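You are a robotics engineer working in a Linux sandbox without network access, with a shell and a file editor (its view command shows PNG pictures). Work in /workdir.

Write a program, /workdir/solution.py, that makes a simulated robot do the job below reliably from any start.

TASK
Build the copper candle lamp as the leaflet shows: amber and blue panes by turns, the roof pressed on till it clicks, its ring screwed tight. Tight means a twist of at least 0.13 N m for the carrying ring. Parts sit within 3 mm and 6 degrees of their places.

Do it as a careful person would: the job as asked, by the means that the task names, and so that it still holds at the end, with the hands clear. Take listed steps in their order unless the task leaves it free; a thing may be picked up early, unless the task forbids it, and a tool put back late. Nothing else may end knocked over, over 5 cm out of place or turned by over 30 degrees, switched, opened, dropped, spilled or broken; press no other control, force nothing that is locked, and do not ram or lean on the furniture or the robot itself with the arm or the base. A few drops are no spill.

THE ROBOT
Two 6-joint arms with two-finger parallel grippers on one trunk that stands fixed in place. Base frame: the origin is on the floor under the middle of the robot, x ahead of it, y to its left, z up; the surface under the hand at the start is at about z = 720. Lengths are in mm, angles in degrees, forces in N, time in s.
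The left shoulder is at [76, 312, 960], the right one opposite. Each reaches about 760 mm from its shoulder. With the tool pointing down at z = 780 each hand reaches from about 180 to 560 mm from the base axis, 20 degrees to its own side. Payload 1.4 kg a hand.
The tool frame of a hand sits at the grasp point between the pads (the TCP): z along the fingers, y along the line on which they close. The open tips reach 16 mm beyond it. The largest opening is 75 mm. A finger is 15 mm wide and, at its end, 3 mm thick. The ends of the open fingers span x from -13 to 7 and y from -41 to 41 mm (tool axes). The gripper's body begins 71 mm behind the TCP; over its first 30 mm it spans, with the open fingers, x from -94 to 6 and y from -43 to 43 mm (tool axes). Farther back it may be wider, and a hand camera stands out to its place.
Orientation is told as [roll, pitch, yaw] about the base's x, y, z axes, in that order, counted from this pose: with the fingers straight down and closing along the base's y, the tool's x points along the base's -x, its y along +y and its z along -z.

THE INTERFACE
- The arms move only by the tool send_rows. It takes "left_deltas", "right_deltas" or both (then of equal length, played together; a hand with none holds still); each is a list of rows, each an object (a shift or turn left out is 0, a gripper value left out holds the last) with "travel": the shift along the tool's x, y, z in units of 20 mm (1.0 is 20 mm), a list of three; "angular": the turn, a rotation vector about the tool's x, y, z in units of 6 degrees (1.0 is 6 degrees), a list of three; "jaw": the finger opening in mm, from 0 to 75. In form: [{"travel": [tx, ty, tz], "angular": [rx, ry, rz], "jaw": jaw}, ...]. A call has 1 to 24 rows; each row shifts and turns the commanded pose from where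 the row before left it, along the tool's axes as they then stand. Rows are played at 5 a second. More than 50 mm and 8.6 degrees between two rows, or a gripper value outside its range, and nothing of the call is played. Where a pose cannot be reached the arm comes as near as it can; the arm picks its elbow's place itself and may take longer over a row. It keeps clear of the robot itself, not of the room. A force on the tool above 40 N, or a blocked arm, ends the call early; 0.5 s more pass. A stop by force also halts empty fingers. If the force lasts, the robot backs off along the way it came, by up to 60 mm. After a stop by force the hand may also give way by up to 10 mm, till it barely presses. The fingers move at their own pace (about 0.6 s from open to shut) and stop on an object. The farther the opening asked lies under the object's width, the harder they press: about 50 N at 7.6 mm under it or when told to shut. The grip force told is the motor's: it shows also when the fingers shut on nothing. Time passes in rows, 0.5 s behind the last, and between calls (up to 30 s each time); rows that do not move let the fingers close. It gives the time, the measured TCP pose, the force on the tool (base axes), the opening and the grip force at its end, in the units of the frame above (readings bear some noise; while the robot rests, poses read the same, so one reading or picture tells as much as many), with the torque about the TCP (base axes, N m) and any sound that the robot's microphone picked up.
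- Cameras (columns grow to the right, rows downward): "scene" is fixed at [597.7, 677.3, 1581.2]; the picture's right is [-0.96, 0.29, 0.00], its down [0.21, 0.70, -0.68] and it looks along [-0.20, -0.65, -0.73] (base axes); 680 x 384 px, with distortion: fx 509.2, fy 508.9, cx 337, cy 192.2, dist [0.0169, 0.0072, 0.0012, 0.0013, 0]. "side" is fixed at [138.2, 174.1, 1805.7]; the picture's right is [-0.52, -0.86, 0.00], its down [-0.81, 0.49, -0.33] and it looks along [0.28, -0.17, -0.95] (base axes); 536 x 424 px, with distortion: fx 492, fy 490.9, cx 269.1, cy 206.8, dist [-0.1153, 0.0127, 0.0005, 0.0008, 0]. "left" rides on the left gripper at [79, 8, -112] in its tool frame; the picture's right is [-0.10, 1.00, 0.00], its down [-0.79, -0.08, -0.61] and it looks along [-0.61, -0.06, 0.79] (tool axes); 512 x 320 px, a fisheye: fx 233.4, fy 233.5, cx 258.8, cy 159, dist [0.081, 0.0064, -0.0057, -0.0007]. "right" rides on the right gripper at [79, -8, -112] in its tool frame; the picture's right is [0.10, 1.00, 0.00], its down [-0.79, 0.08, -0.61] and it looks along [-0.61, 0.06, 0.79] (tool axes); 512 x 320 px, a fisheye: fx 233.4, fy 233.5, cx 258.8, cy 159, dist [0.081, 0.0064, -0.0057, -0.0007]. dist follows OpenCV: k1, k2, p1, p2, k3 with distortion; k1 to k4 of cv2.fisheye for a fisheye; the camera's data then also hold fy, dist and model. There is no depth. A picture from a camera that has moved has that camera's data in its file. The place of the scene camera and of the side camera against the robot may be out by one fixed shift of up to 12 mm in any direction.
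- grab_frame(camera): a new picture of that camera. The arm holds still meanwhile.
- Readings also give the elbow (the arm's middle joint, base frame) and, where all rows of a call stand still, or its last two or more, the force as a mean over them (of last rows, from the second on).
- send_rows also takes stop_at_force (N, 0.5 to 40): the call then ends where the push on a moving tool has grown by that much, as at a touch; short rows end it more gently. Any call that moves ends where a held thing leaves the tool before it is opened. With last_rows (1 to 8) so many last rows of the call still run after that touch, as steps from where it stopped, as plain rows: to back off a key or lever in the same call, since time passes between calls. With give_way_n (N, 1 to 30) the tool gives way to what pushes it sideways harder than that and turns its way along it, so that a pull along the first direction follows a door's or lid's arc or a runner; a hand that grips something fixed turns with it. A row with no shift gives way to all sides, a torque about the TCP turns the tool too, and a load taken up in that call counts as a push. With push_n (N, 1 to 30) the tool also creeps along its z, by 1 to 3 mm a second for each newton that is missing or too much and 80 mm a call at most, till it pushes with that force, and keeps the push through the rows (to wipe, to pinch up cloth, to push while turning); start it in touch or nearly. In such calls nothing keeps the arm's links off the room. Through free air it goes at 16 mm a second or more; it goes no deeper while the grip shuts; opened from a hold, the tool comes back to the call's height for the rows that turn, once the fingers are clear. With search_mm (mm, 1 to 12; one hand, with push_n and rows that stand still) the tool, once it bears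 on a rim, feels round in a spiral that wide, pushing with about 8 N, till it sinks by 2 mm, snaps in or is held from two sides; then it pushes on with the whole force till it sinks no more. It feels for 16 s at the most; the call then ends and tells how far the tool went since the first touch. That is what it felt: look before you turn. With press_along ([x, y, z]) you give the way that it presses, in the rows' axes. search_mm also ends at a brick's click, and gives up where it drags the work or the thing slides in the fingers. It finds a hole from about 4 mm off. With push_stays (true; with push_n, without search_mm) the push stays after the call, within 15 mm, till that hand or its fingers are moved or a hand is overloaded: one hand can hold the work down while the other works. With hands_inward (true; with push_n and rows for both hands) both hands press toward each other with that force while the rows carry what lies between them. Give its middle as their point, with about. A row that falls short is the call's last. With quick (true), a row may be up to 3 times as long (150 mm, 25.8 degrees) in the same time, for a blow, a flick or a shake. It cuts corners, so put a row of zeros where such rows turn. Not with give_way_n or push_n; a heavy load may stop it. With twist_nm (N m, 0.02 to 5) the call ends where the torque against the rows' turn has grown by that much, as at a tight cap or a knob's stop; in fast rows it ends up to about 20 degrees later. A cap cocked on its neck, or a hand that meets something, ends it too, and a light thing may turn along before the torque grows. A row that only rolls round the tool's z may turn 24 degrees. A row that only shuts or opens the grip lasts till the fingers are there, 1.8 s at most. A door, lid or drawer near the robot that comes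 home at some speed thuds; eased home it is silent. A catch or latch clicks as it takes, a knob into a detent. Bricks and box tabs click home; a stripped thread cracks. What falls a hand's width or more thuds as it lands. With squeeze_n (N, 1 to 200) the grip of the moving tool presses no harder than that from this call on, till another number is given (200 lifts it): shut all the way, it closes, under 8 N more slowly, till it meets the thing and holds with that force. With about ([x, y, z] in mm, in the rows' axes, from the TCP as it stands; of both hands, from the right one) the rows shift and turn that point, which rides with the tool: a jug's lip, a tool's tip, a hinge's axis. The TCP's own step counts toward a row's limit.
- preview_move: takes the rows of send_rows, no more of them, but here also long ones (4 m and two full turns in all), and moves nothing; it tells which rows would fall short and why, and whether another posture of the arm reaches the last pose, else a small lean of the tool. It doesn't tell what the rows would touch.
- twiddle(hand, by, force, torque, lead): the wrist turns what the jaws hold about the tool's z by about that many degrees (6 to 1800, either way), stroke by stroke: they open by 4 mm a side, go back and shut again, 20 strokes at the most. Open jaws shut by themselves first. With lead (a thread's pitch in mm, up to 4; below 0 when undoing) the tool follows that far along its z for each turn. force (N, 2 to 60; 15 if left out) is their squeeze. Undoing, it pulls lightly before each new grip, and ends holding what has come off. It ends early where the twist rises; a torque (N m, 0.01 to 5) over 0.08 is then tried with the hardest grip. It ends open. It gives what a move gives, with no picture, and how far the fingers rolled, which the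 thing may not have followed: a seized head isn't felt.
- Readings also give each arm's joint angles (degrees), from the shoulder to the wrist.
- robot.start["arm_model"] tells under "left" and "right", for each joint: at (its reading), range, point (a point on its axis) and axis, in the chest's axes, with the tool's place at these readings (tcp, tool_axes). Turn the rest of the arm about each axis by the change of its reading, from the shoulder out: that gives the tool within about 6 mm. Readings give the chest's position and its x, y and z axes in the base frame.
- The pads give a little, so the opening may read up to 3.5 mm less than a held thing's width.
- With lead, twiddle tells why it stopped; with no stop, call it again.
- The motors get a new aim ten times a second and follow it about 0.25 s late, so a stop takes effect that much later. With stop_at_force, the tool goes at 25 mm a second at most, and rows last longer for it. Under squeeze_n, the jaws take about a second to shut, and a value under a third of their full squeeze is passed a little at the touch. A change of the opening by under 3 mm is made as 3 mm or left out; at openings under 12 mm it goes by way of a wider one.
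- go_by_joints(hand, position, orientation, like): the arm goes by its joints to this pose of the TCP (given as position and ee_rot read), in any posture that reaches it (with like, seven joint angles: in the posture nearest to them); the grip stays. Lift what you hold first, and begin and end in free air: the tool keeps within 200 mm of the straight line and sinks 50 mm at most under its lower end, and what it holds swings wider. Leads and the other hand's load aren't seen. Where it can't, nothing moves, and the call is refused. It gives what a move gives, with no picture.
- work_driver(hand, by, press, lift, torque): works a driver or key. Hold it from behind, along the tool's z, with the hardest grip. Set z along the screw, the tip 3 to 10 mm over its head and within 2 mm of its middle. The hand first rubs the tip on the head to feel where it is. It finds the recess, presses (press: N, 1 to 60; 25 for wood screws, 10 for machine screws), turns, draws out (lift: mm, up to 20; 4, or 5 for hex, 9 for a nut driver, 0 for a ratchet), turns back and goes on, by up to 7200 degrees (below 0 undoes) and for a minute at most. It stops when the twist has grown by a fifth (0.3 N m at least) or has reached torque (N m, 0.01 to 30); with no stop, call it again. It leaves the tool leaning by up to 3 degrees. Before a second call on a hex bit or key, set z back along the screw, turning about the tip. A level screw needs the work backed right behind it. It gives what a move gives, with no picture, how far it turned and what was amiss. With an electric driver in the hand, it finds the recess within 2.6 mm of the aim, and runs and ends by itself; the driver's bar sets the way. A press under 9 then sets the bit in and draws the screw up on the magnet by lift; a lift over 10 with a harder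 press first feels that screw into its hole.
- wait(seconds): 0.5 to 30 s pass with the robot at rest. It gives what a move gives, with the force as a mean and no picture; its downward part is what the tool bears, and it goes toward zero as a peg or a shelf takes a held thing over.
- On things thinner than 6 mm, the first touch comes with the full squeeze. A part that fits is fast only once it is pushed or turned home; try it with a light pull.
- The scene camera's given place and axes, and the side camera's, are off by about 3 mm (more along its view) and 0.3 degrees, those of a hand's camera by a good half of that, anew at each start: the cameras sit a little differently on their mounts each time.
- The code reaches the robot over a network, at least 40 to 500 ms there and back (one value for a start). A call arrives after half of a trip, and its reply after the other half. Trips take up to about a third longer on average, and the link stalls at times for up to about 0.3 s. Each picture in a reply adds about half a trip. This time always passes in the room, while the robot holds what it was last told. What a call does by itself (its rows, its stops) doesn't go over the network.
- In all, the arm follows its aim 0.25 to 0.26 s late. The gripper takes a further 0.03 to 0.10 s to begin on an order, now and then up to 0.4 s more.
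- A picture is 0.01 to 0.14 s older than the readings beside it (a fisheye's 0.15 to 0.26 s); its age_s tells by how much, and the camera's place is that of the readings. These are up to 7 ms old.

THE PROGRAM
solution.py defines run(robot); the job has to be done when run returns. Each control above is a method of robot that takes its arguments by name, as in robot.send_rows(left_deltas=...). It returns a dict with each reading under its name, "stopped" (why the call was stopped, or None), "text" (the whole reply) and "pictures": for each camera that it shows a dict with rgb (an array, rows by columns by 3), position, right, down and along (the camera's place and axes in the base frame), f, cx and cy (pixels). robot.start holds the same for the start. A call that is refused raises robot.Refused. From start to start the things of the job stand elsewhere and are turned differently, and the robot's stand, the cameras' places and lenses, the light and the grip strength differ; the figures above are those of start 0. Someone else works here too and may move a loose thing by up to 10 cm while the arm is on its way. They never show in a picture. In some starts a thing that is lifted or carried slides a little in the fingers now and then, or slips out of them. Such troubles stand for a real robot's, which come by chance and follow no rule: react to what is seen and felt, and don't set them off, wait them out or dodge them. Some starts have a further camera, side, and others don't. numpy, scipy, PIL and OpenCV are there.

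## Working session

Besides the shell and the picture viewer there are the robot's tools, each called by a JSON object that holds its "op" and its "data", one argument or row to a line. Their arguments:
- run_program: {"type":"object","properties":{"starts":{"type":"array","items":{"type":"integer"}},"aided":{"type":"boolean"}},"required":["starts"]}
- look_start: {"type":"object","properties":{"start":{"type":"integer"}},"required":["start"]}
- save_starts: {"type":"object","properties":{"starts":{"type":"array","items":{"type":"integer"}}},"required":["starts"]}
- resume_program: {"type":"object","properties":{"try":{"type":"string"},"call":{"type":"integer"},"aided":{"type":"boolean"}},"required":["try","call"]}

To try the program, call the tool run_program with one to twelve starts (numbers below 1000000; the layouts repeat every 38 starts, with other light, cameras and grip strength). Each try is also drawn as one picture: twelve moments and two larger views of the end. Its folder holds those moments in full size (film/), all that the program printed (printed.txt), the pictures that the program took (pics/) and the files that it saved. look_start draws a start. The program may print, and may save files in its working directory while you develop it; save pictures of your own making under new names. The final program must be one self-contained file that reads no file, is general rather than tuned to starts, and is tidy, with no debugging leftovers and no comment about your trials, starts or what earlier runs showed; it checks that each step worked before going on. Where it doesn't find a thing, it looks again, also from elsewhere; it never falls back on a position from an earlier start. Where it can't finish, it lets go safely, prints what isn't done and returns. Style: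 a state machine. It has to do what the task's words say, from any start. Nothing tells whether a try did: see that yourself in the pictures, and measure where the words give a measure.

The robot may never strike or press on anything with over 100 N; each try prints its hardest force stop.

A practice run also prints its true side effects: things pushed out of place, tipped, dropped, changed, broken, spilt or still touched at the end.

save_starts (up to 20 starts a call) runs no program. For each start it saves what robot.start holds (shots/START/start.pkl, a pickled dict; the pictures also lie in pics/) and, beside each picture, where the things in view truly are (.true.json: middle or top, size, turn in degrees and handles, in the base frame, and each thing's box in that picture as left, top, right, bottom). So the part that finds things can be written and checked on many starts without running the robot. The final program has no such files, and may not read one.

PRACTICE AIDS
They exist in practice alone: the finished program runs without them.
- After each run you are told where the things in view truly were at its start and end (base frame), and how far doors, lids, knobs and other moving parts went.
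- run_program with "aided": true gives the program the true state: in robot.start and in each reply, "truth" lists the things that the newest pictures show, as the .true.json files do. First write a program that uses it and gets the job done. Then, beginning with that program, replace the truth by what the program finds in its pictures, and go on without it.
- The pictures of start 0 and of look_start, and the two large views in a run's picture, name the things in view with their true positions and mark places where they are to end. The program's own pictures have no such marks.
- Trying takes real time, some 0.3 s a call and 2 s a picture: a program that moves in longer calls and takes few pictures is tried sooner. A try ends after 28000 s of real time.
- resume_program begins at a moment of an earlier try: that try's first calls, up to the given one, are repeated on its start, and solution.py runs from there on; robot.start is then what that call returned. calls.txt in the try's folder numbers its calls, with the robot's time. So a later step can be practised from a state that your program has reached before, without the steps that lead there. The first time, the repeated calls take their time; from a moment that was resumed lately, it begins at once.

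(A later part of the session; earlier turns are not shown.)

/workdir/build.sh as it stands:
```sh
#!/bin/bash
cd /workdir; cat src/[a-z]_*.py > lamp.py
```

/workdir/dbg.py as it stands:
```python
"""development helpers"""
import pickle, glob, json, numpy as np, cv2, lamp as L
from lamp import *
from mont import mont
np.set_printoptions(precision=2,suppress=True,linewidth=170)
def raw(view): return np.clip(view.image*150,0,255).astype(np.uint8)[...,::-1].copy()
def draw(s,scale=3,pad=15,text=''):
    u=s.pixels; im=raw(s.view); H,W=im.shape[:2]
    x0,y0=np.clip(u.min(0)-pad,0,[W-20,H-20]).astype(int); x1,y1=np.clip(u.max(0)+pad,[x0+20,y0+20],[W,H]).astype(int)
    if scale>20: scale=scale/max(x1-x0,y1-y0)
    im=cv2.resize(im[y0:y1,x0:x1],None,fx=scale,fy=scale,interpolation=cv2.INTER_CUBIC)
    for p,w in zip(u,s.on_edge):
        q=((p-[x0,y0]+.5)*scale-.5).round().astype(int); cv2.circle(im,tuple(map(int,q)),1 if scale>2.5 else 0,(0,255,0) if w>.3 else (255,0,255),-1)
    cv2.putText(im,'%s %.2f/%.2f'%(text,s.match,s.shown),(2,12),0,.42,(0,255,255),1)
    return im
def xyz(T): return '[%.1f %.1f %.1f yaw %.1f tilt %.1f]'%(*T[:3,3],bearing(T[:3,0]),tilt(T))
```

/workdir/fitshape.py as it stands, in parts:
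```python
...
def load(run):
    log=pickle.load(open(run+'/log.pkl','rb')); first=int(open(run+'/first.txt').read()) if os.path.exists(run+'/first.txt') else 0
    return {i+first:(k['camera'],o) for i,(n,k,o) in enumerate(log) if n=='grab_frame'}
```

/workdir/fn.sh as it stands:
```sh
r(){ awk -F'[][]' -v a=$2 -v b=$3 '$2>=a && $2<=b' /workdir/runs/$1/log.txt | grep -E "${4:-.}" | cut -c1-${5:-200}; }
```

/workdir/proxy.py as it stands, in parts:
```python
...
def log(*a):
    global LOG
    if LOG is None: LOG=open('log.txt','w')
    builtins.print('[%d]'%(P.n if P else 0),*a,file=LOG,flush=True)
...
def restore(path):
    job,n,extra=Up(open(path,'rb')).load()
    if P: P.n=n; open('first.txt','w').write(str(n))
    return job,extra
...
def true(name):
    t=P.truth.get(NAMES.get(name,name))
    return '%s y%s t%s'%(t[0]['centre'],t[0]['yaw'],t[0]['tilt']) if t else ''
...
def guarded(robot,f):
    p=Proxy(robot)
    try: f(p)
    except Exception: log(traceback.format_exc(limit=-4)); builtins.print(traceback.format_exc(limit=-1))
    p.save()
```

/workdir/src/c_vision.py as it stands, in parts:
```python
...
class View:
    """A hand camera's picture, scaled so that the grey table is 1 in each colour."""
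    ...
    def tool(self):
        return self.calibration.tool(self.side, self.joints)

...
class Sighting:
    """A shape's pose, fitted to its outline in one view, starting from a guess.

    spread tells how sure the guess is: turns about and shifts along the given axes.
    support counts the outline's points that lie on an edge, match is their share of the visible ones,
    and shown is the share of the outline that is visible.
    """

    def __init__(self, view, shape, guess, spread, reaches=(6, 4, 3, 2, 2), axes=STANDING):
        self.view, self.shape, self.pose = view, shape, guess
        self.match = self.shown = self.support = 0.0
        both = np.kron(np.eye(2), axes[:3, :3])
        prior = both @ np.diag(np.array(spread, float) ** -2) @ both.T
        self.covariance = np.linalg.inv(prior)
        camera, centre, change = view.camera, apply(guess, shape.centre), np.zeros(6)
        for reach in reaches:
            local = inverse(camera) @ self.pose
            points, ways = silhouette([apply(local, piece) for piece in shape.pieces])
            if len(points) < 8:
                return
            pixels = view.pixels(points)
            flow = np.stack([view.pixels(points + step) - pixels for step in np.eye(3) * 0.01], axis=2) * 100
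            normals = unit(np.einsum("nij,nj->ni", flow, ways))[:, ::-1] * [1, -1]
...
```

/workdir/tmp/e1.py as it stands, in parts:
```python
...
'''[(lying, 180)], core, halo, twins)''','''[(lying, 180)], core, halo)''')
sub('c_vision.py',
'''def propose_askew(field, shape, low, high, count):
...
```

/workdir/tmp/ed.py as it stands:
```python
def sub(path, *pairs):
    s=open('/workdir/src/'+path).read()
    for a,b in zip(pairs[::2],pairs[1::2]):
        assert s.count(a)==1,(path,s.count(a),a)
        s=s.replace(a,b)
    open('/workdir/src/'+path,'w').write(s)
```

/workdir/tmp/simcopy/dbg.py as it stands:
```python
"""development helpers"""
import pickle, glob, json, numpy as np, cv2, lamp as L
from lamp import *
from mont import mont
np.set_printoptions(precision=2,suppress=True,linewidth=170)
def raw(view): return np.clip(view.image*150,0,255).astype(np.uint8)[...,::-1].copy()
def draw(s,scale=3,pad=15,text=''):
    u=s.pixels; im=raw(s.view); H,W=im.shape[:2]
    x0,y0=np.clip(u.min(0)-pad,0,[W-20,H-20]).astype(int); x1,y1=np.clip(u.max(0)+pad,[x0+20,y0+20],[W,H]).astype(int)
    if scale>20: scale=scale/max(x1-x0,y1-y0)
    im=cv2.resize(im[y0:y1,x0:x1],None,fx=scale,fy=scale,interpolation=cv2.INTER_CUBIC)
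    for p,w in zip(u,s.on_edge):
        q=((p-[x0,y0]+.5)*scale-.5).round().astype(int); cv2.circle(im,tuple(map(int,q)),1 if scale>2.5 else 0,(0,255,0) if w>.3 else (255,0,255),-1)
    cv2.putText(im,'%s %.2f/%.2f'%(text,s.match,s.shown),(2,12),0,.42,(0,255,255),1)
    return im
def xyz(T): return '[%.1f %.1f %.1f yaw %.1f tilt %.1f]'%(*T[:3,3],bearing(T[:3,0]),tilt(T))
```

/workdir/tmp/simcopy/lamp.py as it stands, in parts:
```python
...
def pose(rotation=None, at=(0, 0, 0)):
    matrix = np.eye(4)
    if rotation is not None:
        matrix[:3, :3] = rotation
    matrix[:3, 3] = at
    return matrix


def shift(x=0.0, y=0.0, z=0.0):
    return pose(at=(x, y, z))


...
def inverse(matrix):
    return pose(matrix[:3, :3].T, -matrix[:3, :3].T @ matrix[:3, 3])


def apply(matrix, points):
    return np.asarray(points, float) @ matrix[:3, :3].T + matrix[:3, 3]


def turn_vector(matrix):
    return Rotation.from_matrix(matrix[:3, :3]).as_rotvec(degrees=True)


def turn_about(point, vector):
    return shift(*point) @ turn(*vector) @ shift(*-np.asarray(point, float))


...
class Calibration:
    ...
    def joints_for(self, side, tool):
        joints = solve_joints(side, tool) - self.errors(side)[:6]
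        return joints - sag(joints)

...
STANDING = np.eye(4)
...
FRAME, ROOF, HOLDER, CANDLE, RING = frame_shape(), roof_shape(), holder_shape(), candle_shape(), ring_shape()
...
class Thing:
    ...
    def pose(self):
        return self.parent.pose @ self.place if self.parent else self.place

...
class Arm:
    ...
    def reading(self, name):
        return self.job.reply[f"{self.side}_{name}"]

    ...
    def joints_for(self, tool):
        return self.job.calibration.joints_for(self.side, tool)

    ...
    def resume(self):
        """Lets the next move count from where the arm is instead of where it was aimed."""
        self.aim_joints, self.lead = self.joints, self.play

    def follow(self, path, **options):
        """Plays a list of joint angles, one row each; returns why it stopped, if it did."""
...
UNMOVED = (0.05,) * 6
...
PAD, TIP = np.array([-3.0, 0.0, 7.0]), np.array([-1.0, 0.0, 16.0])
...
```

```bash
cd /workdir && . ./fn.sh; r 035_start55 199 213 "STATE|rel|see|jaws|Setb|STOP" 175; r 035_start41 207 216 "see " 175; cat tiles.py | head -20; python3 tiles.py 035_start41 5 212 216 218 220 222; cp tmp/m.png tmp/m1.png;  python3 tiles.py 035_start55 5 205 207 209 211 213 215; python3 vcat.py tmp/m1.png tmp/m.png 2>/dev/null; cat vcat.py
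```

```text
[199] STATE choose ['amber pane 1'] amber pane 2 left 0.41 meet=False spot=None t=370
[199] STATE pick ['amber pane 1'] amber pane 3 left 0.41 meet=False spot=None t=370
[200]   jaws left 66 -> 66.6 N 0.0
[202]   see amber pane 3 0.64/0.83 [463.4 318.4 729.2 yaw -166.0 tilt 0.9] 
[204]   see amber pane 3 0.65/0.84 [464.0 319.7 728.7 yaw -165.8 tilt 0.7] 
[206]   see amber pane 3 0.63/0.85 [463.9 319.3 728.6 yaw -166.1 tilt 0.6] 
[207]   jaws left 0 -> 52.5 N 15.0
[209]   see held amber pane 3 0.96/0.87 ('grip', array([20.4,  0.2, 41.4]), 'tilt 0.9') 
[209] STATE put_in ['amber pane 1'] amber pane 3 left 0.41 meet=False spot=None t=383
[211]   see held amber pane 3 0.39/0.88 ('grip', array([20.4,  0.1, 41.4]), 'tilt 0.5') 
[211]   see frame 0.75/0.37 [430.0 54.9 720.1 yaw 56.3 tilt 0.1] [430.0, 54.0, 780.0] y117.0 t0
[211]   rel [45.3 27.2 135.4 yaw 30.3 tilt 0.6] F [0.1, 0.1, 0.6] lag [-0.9  1.5  0.8] true [ 0. 51.] z131.0 t1 ft0
[213]   see held amber pane 3 0.16/0.86 ('grip', array([20.4,  0.2, 41.4]), 'tilt 0.3') 
[213]   see frame 0.80/0.38 [430.0 55.3 720.0 yaw 56.0 tilt 0.2] [430.0, 54.0, 780.0] y117.0 t0
[213]   rel [46.0 29.2 123.6 yaw 30.1 tilt 0.3] F [-0.5, 0.0, 3.1] lag [-1.8  0.9  2.9] true [-1. 54.] z120.0 t1 ft0
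[209]   see amber pane 2 0.81/1.00 [419.8 219.6 730.9 yaw 148.1 tilt 3.1] 
[211]   see amber pane 2 0.88/0.71 [417.7 219.6 730.2 yaw 148.1 tilt 2.1] 
[213]   see amber pane 2 0.81/0.67 [417.7 219.8 729.1 yaw 148.2 tilt 2.2] 
[216]   see held amber pane 2 0.74/0.83 ('grip', array([ 3.7, -0.3, 46.8]), 'tilt 1.8') 
"""tiles.py RUN cols n1 n2 ... (call numbers; a-b ranges) [name filter] -> tmp/m.png"""
import sys,pickle,cv2,numpy as np,glob
run=sorted(glob.glob('/workdir/runs/'+sys.argv[1]+'*'))[0]; cols=int(sys.argv[2]); want=set(); flt=''
for a in sys.argv[3:]:
    if not a[0].isdigit(): flt=a
    elif '-' in a: x,y=a.split('-'); want|=set(range(int(x),int(y)+1))
    else: want.add(int(a))
T=[cv2.imdecode(b,1) for n,t,b in pickle.load(open(run+'/tiles.pkl','rb')) if n in want and flt in t]
H=max(t.shape[0] for t in T); W=max(t.shape[1] for t in T); M=np.zeros((H*((len(T)+cols-1)//cols),W*min(cols,len(T)),3),np.uint8)
for i,t in enumerate(T): M[i//cols*H:][:t.shape[0],i%cols*W:][:,:t.shape[1]]=t
cv2.imwrite('/workdir/tmp/m.png',M); print(M.shape)
(660, 1650, 3)
(660, 1650, 3)
import cv2,numpy as np
L=[cv2.imread('/workdir/tmp/%s.png'%n) for n in 'ab']; W=max(x.shape[1] for x in L)
cv2.imwrite('/workdir/tmp/m.png',np.vstack([cv2.copyMakeBorder(x,0,0,0,W-x.shape[1],0) for x in L]))
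```

```bash
cd /workdir && python3 tiles.py 035_start41 5 213 216 218 220 222 pane; cp tmp/m.png tmp/a.png;  python3 tiles.py 035_start55 5 206 209 211 213 215 pane; cp tmp/m.png tmp/b.png; python3 vcat.py
```

```text
(330, 1650, 3)
(330, 1285, 3)
```

View /workdir/tmp/m.png

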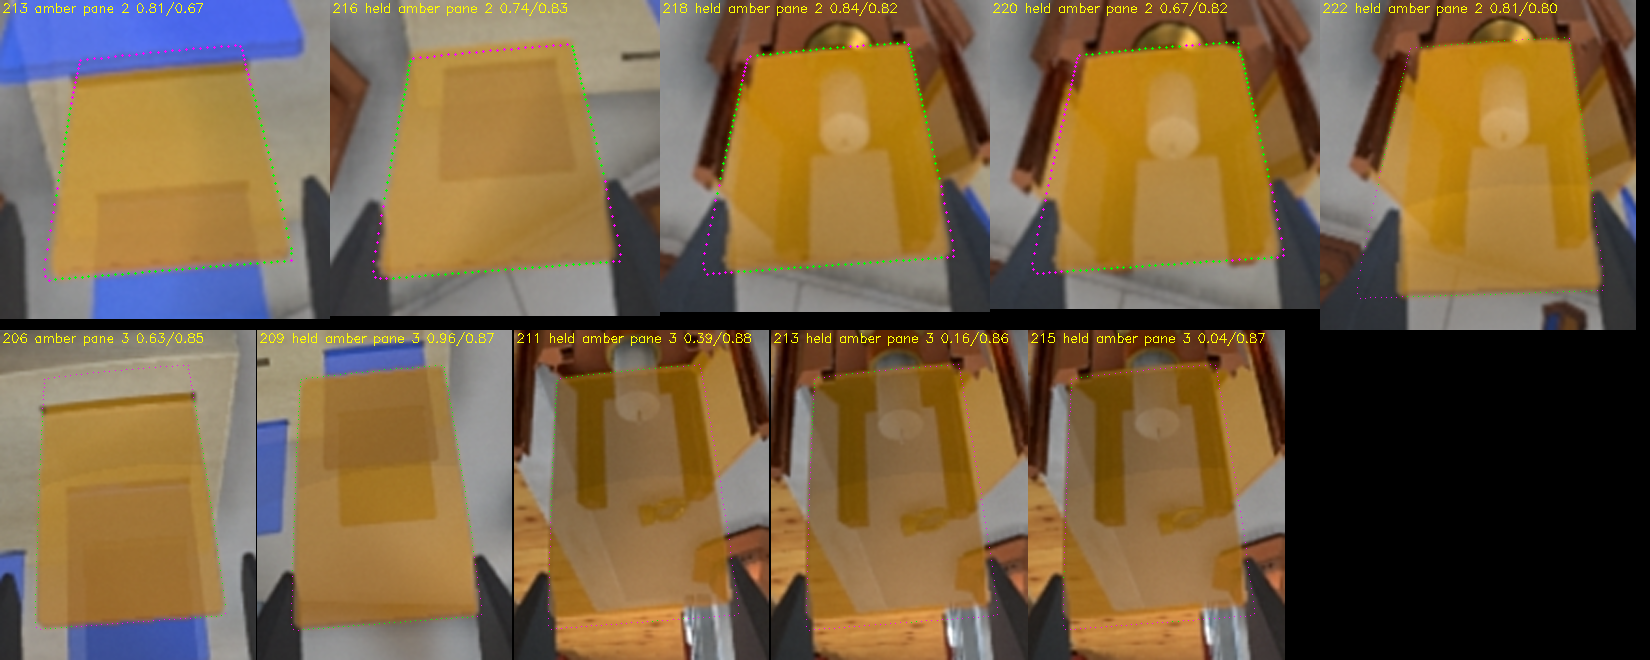

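```bash
cd /workdir/tmp && cat > e4.py <<'EOF'
from ed import sub
sub('c_vision.py',
'''    spread tells how sure the guess is: turns about and shifts along the given axes.
''','''    spread tells how sure the guess is: turns about and shifts along the given axes, or else upright ones through its middle.
''',
'''axes=STANDING):
        self.view, self.shape, self.pose = view, shape, guess
        self.match = self.shown = self.support = 0.0
''','''axes=None):
        self.view, self.shape, self.pose = view, shape, guess
        self.match = self.shown = self.support = 0.0
        axes = shift(*apply(guess, shape.centre)) if axes is None else axes
''',
'''view.camera, apply(guess, shape.centre), np.zeros(6)''','''view.camera, axes[:3, 3], np.zeros(6)''')
EOF
python3 e4.py; cd ..; ./build.sh; cat > t53.py <<'EOF'
from proxy import *
import sys
SL=(0.3,3,0.3,0.2,0.2,0.6)
for d in sorted(glob.glob('runs/03[15]_*')):
    lg=pickle.load(open(d+'/log.pkl','rb')); out=[]; n=0
    for f in sorted(glob.glob(d+'/snap_put_in*.pkl'),key=lambda f:int(f.split('put_in')[1][:-4])):
        job,_=restore(f); k=int(f.split('put_in')[1][:-4]); arm=job.holding
        if arm.held.shape in (ROOF,RING): continue
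        row=[]; bad=False
        for i in range(k+1,min(len(lg),k+30)):
            nm,kw,o=lg[i]
            if nm=='send_rows' and any('jaw' in r for r in kw.get(arm.side+'_deltas',[])): break
            if nm!='grab_frame' or kw['camera']!=arm.side: continue
            v=View(arm.side,o['pictures'][arm.side],job.calibration); sh=arm.held.shape; T=v.tool@arm.held.place; pad=v.tool@shift(*PAD)
            kept=Sighting(v,sh,T,UNMOVED,(3,2),pad)
            s=max((Sighting(v,sh,shift(z=-dn)@T,SL,(8,5,3,2,2),pad) for dn in (0,2,4,6,8)),key=lambda s:s.support)
            off=(inverse(T)@s.pose)[:3,3]; n+=1
            b=s.match>kept.match+0.15; bad|=b
            row.append('%.2f'%kept.match+('>%.2f(%.0f,%.0f)'%(s.match,np.hypot(*off[:2]),off[2]) if b else ''))
            if sh in (HOLDER,CANDLE): break
        if bad: out.append('  %d %s %s'%(k,arm.held_name[0]+arm.held_name[-1],' '.join(row[:7])))
    print(d[5:],n); print('\n'.join(out),end='\n'*bool(out),flush=True)
EOF
python3 t53.py
```

```text
031_start11 15
031_start12 1
031_start16 34
  173 a3 0.59>0.91(1,-1) 0.62>0.93(1,-1) 0.61>0.91(1,-1) 0.66>0.94(1,-1) 0.68>0.93(1,-1)
  200 b1 0.29>0.95(1,-5) 0.30>0.96(1,-5) 0.29>0.96(1,-5) 0.29>0.96(1,-5) 0.31>0.95(1,-5) 0.29>0.89(1,-5)
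031_start2 8
  142 ce 0.10>0.56(3,0)
  169 ce 0.65>0.89(1,0)
  227 ce 0.74>0.89(1,0)
031_start20 33
  87 ce 0.33>0.77(2,-4)
  234 b2 0.95 0.92 0.42>0.95(8,1) 0.38>0.95(8,1) 0.34>0.95(8,1) 0.38>0.94(8,1) 0.38>0.92(8,1)
031_start4 32
  120 hr 0.25>0.84(1,-1)
  149 hr 0.17>0.49(1,-2)
  181 ce 0.08>0.46(5,0)
  277 a3 0.62>0.94(1,-1) 0.69>0.95(1,-1) 0.65>0.91(1,-1)
  302 b1 0.88 0.80>0.95(1,-0) 0.83 0.76>0.92(1,-0)
  352 b3 0.63>0.80(1,-1) 0.67 0.73 0.75 0.71 0.69 0.74
031_start5 31
  198 b1 0.75>0.96(1,0) 0.75>0.94(1,0) 0.78>0.93(1,-0) 0.73>0.96(1,0) 0.74>0.96(1,0) 0.75>0.94(1,0) 0.77>0.94(1,0)
  253 b3 0.52>0.72(1,-0) 0.60>0.79(1,-0) 0.63 0.60
031_start6 24
  55 hr 0.63>0.85(1,-1)
  81 ce 0.35>0.84(1,0)
  128 a2 0.48>0.94(1,-4) 0.47>0.93(1,-4) 0.46>0.86(1,-4)
  151 a3 0.91 0.94 0.63>0.94(1,0) 0.55>0.95(1,0) 0.56>0.95(1,0) 0.63>0.95(1,0) 0.59>0.91(1,0)
  181 b1 0.53>0.95(1,-5) 0.50>0.96(1,-5) 0.52>0.90(1,-5)
  206 b2 0.49>0.93(1,-4) 0.50>0.95(1,-3) 0.48>0.91(1,-3)
  231 b3 0.63>0.95(1,-3) 0.60>0.94(0,-2) 0.57>0.89(0,-3)
031_start7 32
  92 ce 0.36>0.55(6,-7)
031_start9 31
  87 ce 0.52>0.68(2,-8)
  179 a3 0.51>0.68(1,1) 0.60>0.79(1,1) 0.48>0.70(1,1) 0.53>0.68(1,1) 0.53>0.71(1,1) 0.48>0.70(1,1)
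  227 b2 0.77 0.75 0.75 0.72 0.29>0.78(6,0) 0.33>0.80(6,0) 0.29>0.79(6,0)
035_start41 31
  134 a3 0.95 0.94 0.27>0.92(17,2) 0.26>0.96(17,2) 0.26>0.96(17,2) 0.23>0.96(18,2) 0.25>0.96(20,3)
  189 a1 0.69 0.64 0.61>0.77(1,-1) 0.65 0.62 0.54
  216 a2 0.58>0.77(3,-0) 0.53>0.75(3,-0) 0.03>0.28(15,-7) 0.03 0.01 0.00 0.00
035_start53 45
  82 ce 0.56>0.77(1,-1)
  161 a3 0.70 0.67>0.82(1,-1) 0.61 0.70 0.67 0.71 0.64
  240 b2 0.94 0.94 0.93 0.93 0.92 0.92 0.92
035_start55 23
  180 a2 0.57>0.91(1,-0) 0.60>0.95(1,-0) 0.68>0.96(1,-0) 0.63>0.95(1,-0) 0.60>0.92(1,-0) 0.64>0.92(1,-0) 0.58>0.87(1,-0)
  209 a3 0.23>0.70(2,-4) 0.25>0.65(1,-4) 0.18>0.66(1,-4) 0.18>0.63(1,-4) 0.17>0.68(1,-4) 0.17>0.66(2,-4) 0.14>0.63(4,-4)
035_start56 41
  149 a3 0.90 0.94 0.92 0.88 0.71>0.90(2,0) 0.68>0.90(3,0) 0.71>0.94(3,0)
035_start57 38
  212 b3 0.56>0.92(2,-0) 0.66>0.95(2,-1) 0.65>0.91(2,-0) 0.45>0.94(12,1) 0.45>0.94(12,1) 0.48>0.92(12,1) 0.45>0.93(12,1)
035_start59 29
```

```bash
cd /workdir && . ./fn.sh; r 035_start41 134 150 "rel" 175; echo; r 035_start57 212 230 "rel" 175; echo; r 031_start20 234 246 "rel" 175; echo;  r 031_start9 227 242 "rel" 175
```

```text
[136]   rel [-0.1 -51.8 139.6 yaw 88.8 tilt 0.1] F [-2.2, 2.3, -1.4] lag [-0.4 -1.   3.2] true [ 44. -30.] z138.0 t1 ft0
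[138]   rel [0.6 -53.3 124.9 yaw 89.7 tilt 0.3] F [0.1, 0.8, 0.5] lag [-0.1 -0.9  3.8] true [ 46. -31.] z123.0 t0 ft0
[140]   rel [0.3 -54.9 121.3 yaw 90.2 tilt 7.3] F [-2.8, 0.5, 7.1] lag [ 9.2 -7.8 10.1] true [ 52. -35.] z120.0 t7 ft0
[143]   rel [1.8 -45.5 118.3 yaw 90.0 tilt 4.1] F [3.1, -1.9, 0.5] lag [ 0.   0.5 -0.3] true [ 43. -27.] z117.0 t3 ft0
[145]   rel [0.8 -45.6 119.5 yaw 89.8 tilt 2.3] F [1.1, -1.1, 0.5] lag [-2.1  3.2 -2. ] true [ 41. -27.] z118.0 t1 ft0
[147]   rel [0.3 -46.7 119.7 yaw 89.9 tilt 1.5] F [1.5, -2.1, 0.1] lag [-4.6  4.2 -3.7] true [ 41. -27.] z118.0 t2 ft0
[149]   rel [0.4 -44.9 120.8 yaw 90.2 tilt 3.0] F [-1.6, -0.1, -1.6] lag [-6.1  5.  -5.4] true [ 42. -28.] z119.0 t3 ft0

[215]   rel [45.6 34.6 136.4 yaw 31.0 tilt 0.9] F [3.9, -0.4, 0.0] lag [-5.1  1.6  1.8] true [-11.  53.] z135.0 t1 ft0
[217]   rel [46.3 31.5 123.8 yaw 30.2 tilt 0.6] F [-0.2, -0.9, -0.1] lag [-3.7  2.1  2.6] true [-8. 54.] z122.0 t0 ft0
[219]   rel [46.1 27.1 122.2 yaw 29.8 tilt 0.3] F [-0.5, -0.2, -0.9] lag [-3.4  1.7  1.8] true [-4. 52.] z120.0 t1 ft0
[221]   rel [45.8 26.1 120.2 yaw 30.4 tilt 5.5] F [-3.4, 1.2, 12.1] lag [-1.  -3.7  8.8] true [-3. 48.] z120.0 t4 ft0
[224]   rel [51.2 31.0 121.0 yaw 30.3 tilt 3.5] F [2.2, -1.3, 1.2] lag [-3.   0.7  0.3] true [-4. 57.] z120.0 t2 ft0
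[226]   rel [47.4 28.5 121.7 yaw 30.2 tilt 1.0] F [1.8, -2.9, -0.1] lag [-3.2  1.2 -0.3] true [-4. 55.] z122.0 t0 ft0
[228]   rel [45.3 27.8 122.1 yaw 29.9 tilt 0.4] F [0.1, -0.9, -1.0] lag [-3.7  0.3 -0.6] true [-4. 53.] z122.0 t1 ft0
[230]   rel [45.0 27.1 122.6 yaw 29.9 tilt 0.3] F [2.2, -0.1, -0.4] lag [-3.9 -0.1 -0.6] true [-4. 53.] z122.0 t1 ft0

[236]   rel [42.4 -28.8 136.0 yaw 149.1 tilt 0.5] F [-2.9, 2.8, -1.4] lag [ 0.7 -0.2  1.1] true [49. 18.] z135.0 t1 ft0
[238]   rel [47.0 -26.6 122.9 yaw 149.9 tilt 0.0] F [0.7, -0.9, 0.2] lag [-0.6 -0.8  1.9] true [50. 23.] z122.0 t1 ft0
[240]   rel [47.1 -26.9 119.6 yaw 150.7 tilt 3.7] F [0.1, -0.5, 9.6] lag [3.  2.  8.3] true [53. 25.] z119.0 t3 ft0
[243]   rel [43.0 -24.1 121.4 yaw 149.6 tilt 1.7] F [3.9, -2.1, 1.1] lag [ 0.7 -0.   1.1] true [47. 22.] z120.0 t2 ft0
[245]   rel [43.9 -24.9 121.4 yaw 149.8 tilt 1.3] F [2.9, -2.5, -0.6] lag [-0.2 -0.4  0.4] true [48. 22.] z120.0 t1 ft0

[229]   rel [-48.2 28.7 134.2 yaw 149.4 tilt 0.7] F [3.0, -1.3, 0.6] lag [-1.9  1.7  0.3] true [-46.  33.] z133.0 t0 ft0
[231]   rel [-48.4 28.2 122.6 yaw 149.5 tilt 0.6] F [1.1, 0.1, -0.3] lag [-1.6  0.7  1.3] true [-46.  33.] z121.0 t0 ft0
[233]   rel [-47.9 28.7 121.0 yaw 149.9 tilt 0.3] F [1.7, -1.9, 2.3] lag [-2.   2.3 -0.1] true [-46.  33.] z120.0 t0 ft0
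[235]   rel [-45.8 27.6 122.5 yaw 150.2 tilt 0.1] F [1.1, 0.2, -0.9] lag [-0.5  1.3  0.3] true [-43.  30.] z121.0 t1 ft0
[237]   rel [-45.5 27.1 120.7 yaw 150.7 tilt 1.6] F [-1.3, 1.2, 10.7] lag [ 0.8 -0.4  7.5] true [-42.  30.] z120.0 t1 ft0
[240]   rel [-50.5 28.9 121.6 yaw 150.4 tilt 1.5] F [2.0, -1.2, 0.2] lag [-2.4  1.4  0.5] true [-47.  31.] z121.0 t1 ft0
[242]   rel [-47.6 26.8 122.8 yaw 150.3 tilt 0.5] F [2.9, -0.8, -0.3] lag [-1.9  1.1  0.8] true [-45.  30.] z122.0 t0 ft0
```

```bash
cd /workdir && . ./fn.sh; r 035_start41 243 298 "cand|Setb" 150; r 035_start41 440 527 "cand|Setb|STATE|see|jaws" 150; echo; r 035_start55 243 300 "cand|Setb" 150
```

```text
[259] cand amber pane 2 3 [(0.13, 0.39, 175, 18, 68)]
[261] cand amber pane 2 4 [(0.03, 0.07, 250, 111, 81)]
[263] cand amber pane 2 5 [(0.03, 0.06, 250, 114, 82)]
[265] cand amber pane 2 6 [(0.02, 0.06, 250, 111, 84)]
[288] cand amber pane 2 9 [(0.1, 0.19, 420, 218, 0), (0.08, 0.23, 418, 321, 1), (0.07, 0.3, 169, 46, 113)]
[291] cand amber pane 2 10 [(0.09, 0.19, 420, 218, 0), (0.07, 0.28, 171, 47, 114), (0.05, 0.12, 422, 319, 0)]
[293] cand amber pane 2 11 [(0.07, 0.13, 421, 217, 0), (0.05, 0.12, 422, 319, 0), (0.01, 0.04, 506, 264, 0)]
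[296] cand amber pane 2 12 [(0.05, 0.12, 422, 319, 0), (0.05, 0.1, 414, 216, 0), (0.01, 0.04, 506, 264, 0)]
[298] Setback: the amber pane 2 is nowhere to be seen
[451] cand amber pane 2 9 [(0.08, 0.14, 421, 217, 0), (0.05, 0.17, 257, 8, 82), (0.02, 0.08, 422, 317, 0)]
[454] cand amber pane 2 10 [(0.15, 0.62, 201, 337, 72), (0.09, 0.14, 421, 217, 0), (0.05, 0.12, 422, 319, 0)]
[456] cand amber pane 2 11 [(0.09, 0.14, 421, 217, 0), (0.05, 0.12, 422, 319, 0), (0.03, 0.08, 204, 274, 103)]
[459] cand amber pane 2 12 [(0.09, 0.14, 421, 217, 0), (0.07, 0.27, 292, -440, 158), (0.07, 0.12, 422, 319, 0)]
[461] Setback: the amber pane 2 is nowhere to be seen
[461] STATE recover ['amber pane 2'] amber pane 2 left 0.50 meet=False spot=None t=773
[463]   jaws left 75 -> 74.5 N 0.1
[464]   jaws right 75 -> 74.5 N 0.0
[467]   see frame 0.92/0.64 [393.1 61.0 721.3 yaw 58.4 tilt 0.2] [396.0, 48.0, 780.0] y116.0 t0
[469]   see frame 0.93/0.70 [394.7 60.7 721.8 yaw 58.1 tilt 0.1] [396.0, 48.0, 780.0] y116.0 t0
[472]   see frame 0.87/0.53 [394.0 59.3 721.0 yaw 58.2 tilt 0.2] [396.0, 48.0, 780.0] y116.0 t0
[479] cand amber pane 2 3 [(0.31, 0.51, 173, -43, 70), (0.02, 0.02, 414, 221, 0), (0.02, 0.05, 417, 319, 0)]
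[479] STATE choose ['amber pane 2'] amber pane 2 left 0.50 meet=False spot=None t=808
[479] STATE pick ['amber pane 2'] amber pane 2 left 0.50 meet=True spot=None t=808
[481]   jaws left 66 -> 66.5 N 0.1
[483]   see amber pane 2 0.01/1.00 [173.5 -45.0 797.1 yaw -44.3 tilt 70.7] 
[483] Setback: the amber pane 2 is not where it was
[483] STATE recover ['amber pane 2'] amber pane 2 left 0.50 meet=True spot=None t=818
[485]   jaws left 75 -> 74.9 N 0.1
[487]   jaws right 75 -> 74.5 N 0.2
[493] cand amber pane 2 3 [(0.14, 0.47, 151, -3, 62), (0.01, 0.01, 504, 265, 0), (0.0, 0.0, 416, 219, 0)]
[495] cand amber pane 2 4 [(0.27, 0.47, 188, 24, 90), (0.01, 0.01, 504, 265, 0), (0.0, 0.0, 416, 219, 0)]
[498] cand amber pane 2 5 [(0.29, 0.55, 184, 25, 92), (0.01, 0.01, 504, 265, 0), (0.0, 0.0, 416, 219, 0)]
[500] cand amber pane 2 6 [(0.25, 0.44, 192, 24, 91), (0.06, 0.17, 414, 220, 0), (0.02, 0.04, 504, 266, 0)]
[523] cand amber pane 2 10 [(0.15, 0.3, 302, -557, 68), (0.09, 0.26, 414, 220, 1), (0.02, 0.08, 417, 320, 1)]
[523] Setback: the right arm finds no free way
[523] STATE withdraw ['amber pane 2'] amber pane 2 left 0.50 meet=True spot=None t=884
[524]   jaws left 75 -> 74.9 N 0.0
[525]   jaws right 75 -> 74.5 N 0.0
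[527] STATE report ['amber pane 2'] amber pane 2 left 0.50 meet=True spot=None t=893

[243] Setback: the amber pane 3 is not where it was
[259] cand amber pane 3 3 [(0.13, 0.13, 457, 313, 0), (0.11, 0.37, 334, 170, 8)]
[261] cand amber pane 3 4 [(0.13, 0.13, 457, 313, 0), (0.06, 0.46, 327, 221, 103), (0.0, 0.0, 531, 243, 0)]
[263] cand amber pane 3 5 [(0.14, 0.52, 331, 117, 70), (0.09, 0.13, 457, 313, 0), (0.0, 0.0, 531, 243, 0)]
[266] cand amber pane 3 6 [(0.09, 0.5, 323, 200, 138), (0.09, 0.13, 457, 313, 0), (0.0, 0.0, 531, 243, 0)]
[289] cand amber pane 3 10 [(0.14, 0.24, 456, 314, 0), (0.0, 0.02, 202, 78, 167)]
[292] cand amber pane 3 11 [(0.19, 0.24, 456, 314, 0), (0.06, 0.25, 307, 34, 75)]
[294] cand amber pane 3 12 [(0.22, 0.26, 462, 314, 0), (0.02, 0.14, 184, 113, 28)]
[297] cand amber pane 3 13 [(0.18, 0.26, 462, 314, 0), (0.05, 0.33, 217, 412, 79)]
[300] Setback: the amber pane 3 is nowhere to be seen
```

```bash
cd /workdir && for d in runs/035_start{53,56,57,59} runs/031_start{4,6,7,9,20}; do echo $d $(grep -E "twist|stroke" $d/log.txt | tail -7 | sed -E 's/.*twist \(([^,]*),.*gone ([-0-9.]*) .*, ([-0-9.]*)\]$/T\1>\2:\3/; s/.*stroke (.)[a-z]* .* tight ([A-Z]).* ring \[[^ ]* [^ ]* ([^ ]*) .*frame .*yaw ([-0-9.]*) tilt.*/[\1 \2 z\3 y\4]/'); done; sed -n 1,200p runs/034_start41/calls.txt | head -3; ls runs/034_start41/pics | tail -3
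```

```text
runs/035_start53 T90>89.4:0.03 [l F z194.6 y55.3] T90>85.4:-0.15 [l F z194.4 y55.4] T90>4.4:-0.16 T25>21.5:0.47 [l T z194.5 y39.9]
runs/035_start56 T90>89.1:0.06 [l F z194.1 y171.1] T105>103.7:0.01 [l F z194.2 y170.7] T90>3.0:-0.14 T25>21.3:0.56 [l T z194.8 y152.6]
runs/035_start57 T105>104.0:0.06 [l F z194.5 y-120.7] T90>88.1:0.23 [l F z194.5 y179.1] T90>6.2:-0.21 T25>21.6:0.54 [l T z194.7 y165.3]
runs/035_start59 T90>89.2:0.08 [l F z194.5 y173.1] T105>102.3:-0.21 [l F z195.7 y172.0] T90>3.9:-0.23 T25>21.8:0.39 [l T z194.7 y156.4]
runs/031_start4 T90>89.0:0.04 [l F z194.3 y158.8] T105>104.1:0.26 [l F z194.4 y158.7] T90>4.7:-0.15 T25>21.6:0.53 [l T z194.7 y144.6]
runs/031_start6 T90>89.5:0.07 [l F z194.6 y-164.9] T90>81.8:-0.14 [l F z194.0 y135.1] T90>10.8:-0.13 T25>21.7:0.56 [l T z194.3 y113.9]
runs/031_start7 T75>74.2:0.04 [l F z194.5 y176.6] T105>101.4:-0.1 [l F z194.3 y176.8] T90>4.0:-0.24 T25>21.8:0.41 [l T z194.7 y160.3]
runs/031_start9 T90>89.7:0.05 [l F z194.8 y-122.9] T105>102.8:-0.26 [l F z194.0 y177.1] T90>3.7:-0.22 T25>22.0:0.45 [l T z194.5 y159.9]
runs/031_start20 T90>89.3:0.06 [l F z194.9 y-6.2] T90>83.6:-0.17 [l F z194.3 y-5.9] T90>9.2:0.04 T25>22.0:0.51 [l T z194.4 y-28.3]
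1 2.2 s send_rows
2 5.3 s send_rows
3 5.3 s grab_frame
952_left.png
959_left.json
959_left.png
```

```bash
cd /workdir && cat > solution.py <<'EOF'
import sys; sys.path.insert(0,'/workdir')
from proxy import *
def main(p):
    st=pickle.load(open('/workdir/shots/3/start.pkl','rb')); r=p.start; p.start=st
    j=Job(p); j.reply=r
    for a in j.arms.values(): a.resume(); log(a.side,a.reading('opening'),xyz(a.pose),a.reading('ft_torque'))
    a=min(j.arms.values(),key=lambda a:a.reading('opening')); axis=apply(a.pose,PAD)
    for push,angle,step,o in ((4,10,2.5,{}),(4,10,2.5,{}),(4,10,2.5,{}),(10,10,2.5,{}),(10,10,2.5,{}),(16,10,2.5,{}),(16,10,2.5,{})):
        a.resume(); start=a.pose
        path=[a.joints_for(turn_about(axis,(0,0,-e))@start) for e in np.arange(step,angle+.1,step)]
        s=a.follow(path,push_n=push,press_along=list(-start[2,:3]),**o)
        log(push,'gone %.1f'%-turn_vector(a.pose@inverse(start))[2],a.reading('force'),a.reading('ft_torque'),true('frame'),true('ring'),j.reply.get('heard'))
def run(robot): guarded(robot,main)
EOF
sed -n '878,892p' runs/034_start41/calls.txt | tr '\n' ';'
```

```text
878 1345.1 s send_rows;879 1345.2 s grab_frame;880 1346.5 s send_rows;881 1350.8 s send_rows;882 1350.8 s grab_frame;883 1353.2 s send_rows;884 1353.2 s grab_frame;885 1354.5 s send_rows;886 1356.2 s send_rows;887 1357.2 s send_rows;888 1360.6 s send_rows;889 1361.8 s send_rows;890 1363.4 s send_rows;891 1363.5 s grab_frame;892 1365.0 s send_rows;
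```

{"op": "resume_program", "data": {
  "try": "034_start41",
  "call": 887,
  "aided": true
}}

```text
start 41: the program ran to its end; ended at 1367 s after 7 calls; force stops 0; side effects: tl ring is still touched; picture: runs/036_start41/film.png
truly, at the start (base frame, mm): copper frame middle [487.0, -27.0, 780.0], turned 95.0 degrees; candle holder middle [360.0, 5.0, 743.0], turned 163.0 degrees; short candle middle [313.0, 132.0, 750.0], turned -118.0 degrees; amber pane middle [433.0, 306.0, 777.0], turned -124.0 degrees; blue pane middle [384.0, 235.0, 777.0], turned -124.0 degrees; amber pane middle [426.0, 207.0, 777.0], turned -124.0 degrees; blue pane middle [474.0, 278.0, 777.0], turned -124.0 degrees; amber pane middle [516.0, 249.0, 777.0], turned -124.0 degrees; blue pane middle [467.0, 178.0, 777.0], turned -124.0 degrees; copper roof middle [564.0, -236.0, 765.0], turned -97.0 degrees; carrying ring middle [388.0, -171.0, 728.0], turned 51.0 degrees; button peg middle [390.0, 490.0, 748.0], turned 180.0 degrees; button peg middle [440.0, 490.0, 748.0], turned 180.0 degrees; cedar rail middle [495.0, 490.0, 801.0], turned -90.0 degrees; rail rack middle [475.0, 490.0, 733.0], turned -90.0 degrees; cedar rail middle [555.0, 490.0, 801.0], turned -90.0 degrees
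truly, at the end (base frame, mm): copper frame middle [386.0, 75.0, 780.0], turned 132.0 degrees; candle holder middle [386.0, 75.0, 756.0], turned -149.0 degrees; short candle middle [386.0, 76.0, 791.0], turned -123.0 degrees; amber pane middle [374.0, 128.0, 789.0], turned -168.0 degrees; blue pane middle [397.0, 22.0, 789.0], turned -168.0 degrees; amber pane middle [346.0, 39.0, 789.0], turned -48.0 degrees; blue pane middle [334.0, 91.0, 789.0], turned -108.0 degrees; amber pane middle [438.0, 58.0, 789.0], turned -108.0 degrees; blue pane middle [426.0, 111.0, 789.0], turned -48.0 degrees; copper roof middle [386.0, 75.0, 877.0], turned 12.0 degrees; carrying ring middle [386.0, 75.0, 940.0], turned 100.0 degrees; pane rack middle [450.0, 242.0, 732.0], turned -124.0 degrees; candle lamp leaflet middle [677.0, 87.0, 853.0], turned -91.0 degrees
```

```bash
cd /workdir; cat runs/036_start41/log.txt | cut -c1-200
```

```text
[0] left 35.7 [377.0 59.3 959.9 yaw -170.9 tilt 145.9] [-0.11, -0.06, -0.21]
[0] right 35.0 [278.7 -243.4 1028.4 yaw -167.2 tilt 172.7] [-0.02, 0.02, -0.01]
[1] 4 gone 9.5 [-2.1, 0.0, -2.0] [0.04, -0.03, 0.03] [386.0, 75.0, 780.0] y132.0 t0 [386.0, 74.0, 940.0] y100.0 t0 None
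[2] 4 gone 10.0 [2.2, 0.2, 1.9] [0.01, 0.03, 0.04] [386.0, 75.0, 780.0] y132.0 t0 [386.0, 75.0, 940.0] y100.0 t0 None
[3] 4 gone 10.3 [3.3, -0.2, 0.7] [0.01, 0.03, 0.08] [386.0, 75.0, 780.0] y132.0 t0 [386.0, 75.0, 940.0] y100.0 t0 None
[4] 10 gone 9.8 [1.2, -0.2, 1.6] [0.02, 0.05, 0.06] [386.0, 75.0, 780.0] y132.0 t0 [386.0, 75.0, 940.0] y100.0 t0 None
[5] 10 gone 10.2 [0.7, 0.6, -0.1] [-0.02, -0.02, 0.02] [386.0, 75.0, 780.0] y132.0 t0 [386.0, 75.0, 940.0] y100.0 t0 None
[6] 16 gone 9.7 [1.8, 0.5, 1.6] [0.01, 0.02, 0.05] [386.0, 75.0, 780.0] y132.0 t0 [386.0, 75.0, 940.0] y100.0 t0 None
[7] 16 gone 10.0 [1.8, 1.6, 0.6] [-0.01, 0.02, 0.03] [386.0, 75.0, 780.0] y132.0 t0 [386.0, 75.0, 940.0] y100.0 t0 None
```

```bash
cd /workdir && python3 - <<'EOF'
import glob,cv2,numpy as np,json
fs=sorted(glob.glob('runs/034_start41/pics/*_left.png'),key=lambda f:int(f.split('/')[-1].split('_')[0]))
print([f.split('/')[-1][:4] for f in fs[-24:]])
ims=[]
for f in fs[-12:]:
    im=cv2.imread(f)[40:280,136:376].copy(); cv2.putText(im,f.split('/')[-1][:3],(2,14),0,.5,(0,255,255),1); ims.append(im)
cv2.imwrite('tmp/m.png',np.vstack([np.hstack(ims[i:i+6]) for i in (0,6)]))
EOF
awk '$1>500' runs/034_start41/calls.txt | awk '{d=$2-p; p=$2; printf "%s%s ", ($4=="grab_frame"?"\n"$1"G":""), ($4=="grab_frame"?"":sprintf("%.1f",d))}' | tr '\n' ' ' | cut -c1-2200
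```

```text
['865_', '867_', '875_', '878_', '880_', '887_', '890_', '892_', '899_', '902_', '904_', '911_', '915_', '917_', '924_', '927_', '929_', '935_', '938_', '940_', '947_', '950_', '952_', '959_']
771.9 1.6  503G 1.6 4.3  506G 2.3  508G 1.3 1.6 4.2 1.0 1.7  514G 1.5 4.6  517G 2.1  519G 1.3 2.1 4.3 1.0 1.7  525G 1.4 4.4  528G 2.3  530G 1.3 1.8 4.2 1.2 1.6  536G 1.4 4.4  539G 2.1  541G 1.3 2.1 4.2 1.0 1.6  547G 1.4 4.8  550G 2.3  552G 1.3 1.8 4.9 1.0 1.6  558G 1.5 4.8  561G 2.1  563G 1.3 1.9 4.9 1.0 1.6  569G 1.4 4.9  572G 2.1  574G 1.3 1.6 1.0 3.1 1.1 1.6  581G 1.1 1.3  584G 2.3  586G 1.3 1.7 3.0 2.6 1.2 1.6  593G 1.3 5.2  596G 2.3  598G 1.3 1.6 1.8 3.2 1.2 1.6  605G 1.7 1.0  608G 2.3  610G 1.3 2.2 4.1 1.4 1.0 1.6  617G 1.4 5.3  620G 2.3  622G 1.3 1.6 3.1 2.6 1.1 1.6  629G 1.3 5.1  632G 2.3  634G 1.3 1.6 1.8 3.1 1.0 1.6  641G 1.2 1.4  644G 2.3  646G 1.3 1.6 1.0 3.0 1.2 1.6  653G 1.5 1.2  656G 2.3  658G 1.3 1.9 3.8 1.0 1.6  664G 1.4 4.9  667G 2.3  669G 1.3 1.6 1.1 2.6 1.0 1.6  676G 1.3 1.6  679G 2.3  681G 1.3 1.6 1.2 2.7 1.2 1.6  688G 1.2 4.5  691G 2.3  693G 1.3 1.6 3.4 3.2 1.0 1.6  700G 1.1 1.2  703G 2.2  705G 1.4 1.6 1.0 2.6 1.0 1.6  712G 1.3 4.2  715G 2.3  717G 1.3 1.6 4.0 2.6 1.2 1.6  724G 1.3 5.3  727G 2.3  729G 1.3 1.9 2.7 3.1 1.0 1.6  736G 1.2 1.3  739G 2.3  741G 1.3 1.6 1.0 2.6 1.2 1.6  748G 1.2 1.4  751G 2.3  753G 1.4 1.6 1.0 2.6 1.0 1.6  760G 1.2 1.6  763G 2.3  765G 1.3 1.6 3.4 2.8 1.2 1.6  772G 1.3 5.2  775G 2.3  777G 1.3 1.6 1.5 3.1 1.0 1.7  784G 1.2 1.2  787G 2.3  789G 1.3 1.6 1.0 2.7 1.0 1.6  796G 1.3 3.3  799G 2.3  801G 1.3 1.6 2.4 3.1 1.0 1.7  808G 1.2 1.2  811G 2.3  813G 1.3 1.6 1.0 3.5 1.2 1.7  820G 1.5 1.1  823G 2.3  825G 1.3 1.4 4.2 2.0 1.0 1.6  832G 1.4 5.1  835G 2.3  837G 1.3 1.6 3.0 2.6 1.2 1.6  844G 1.4 4.9  847G 2.3  849G 1.3 1.6 3.4 2.6 1.2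 1.6  856G 1.4 5.1  859G 2.3  861G 1.3 1.6 3.1 3.1 1.1 1.6  868G 1.2 1.4  871G 2.3  873G 1.3 1.7 5.6 1.2 1.6  879G 1.3 4.3  882G 2.4  884G 1.3 1.7 1.0 3.4 1.2 1.6  891G 1.5 1.2  894G 2.1  896G 1.3 2.1 4.3 1.8 1.0 1.6  903G 1.1 1.7 4.0 1.0 
```

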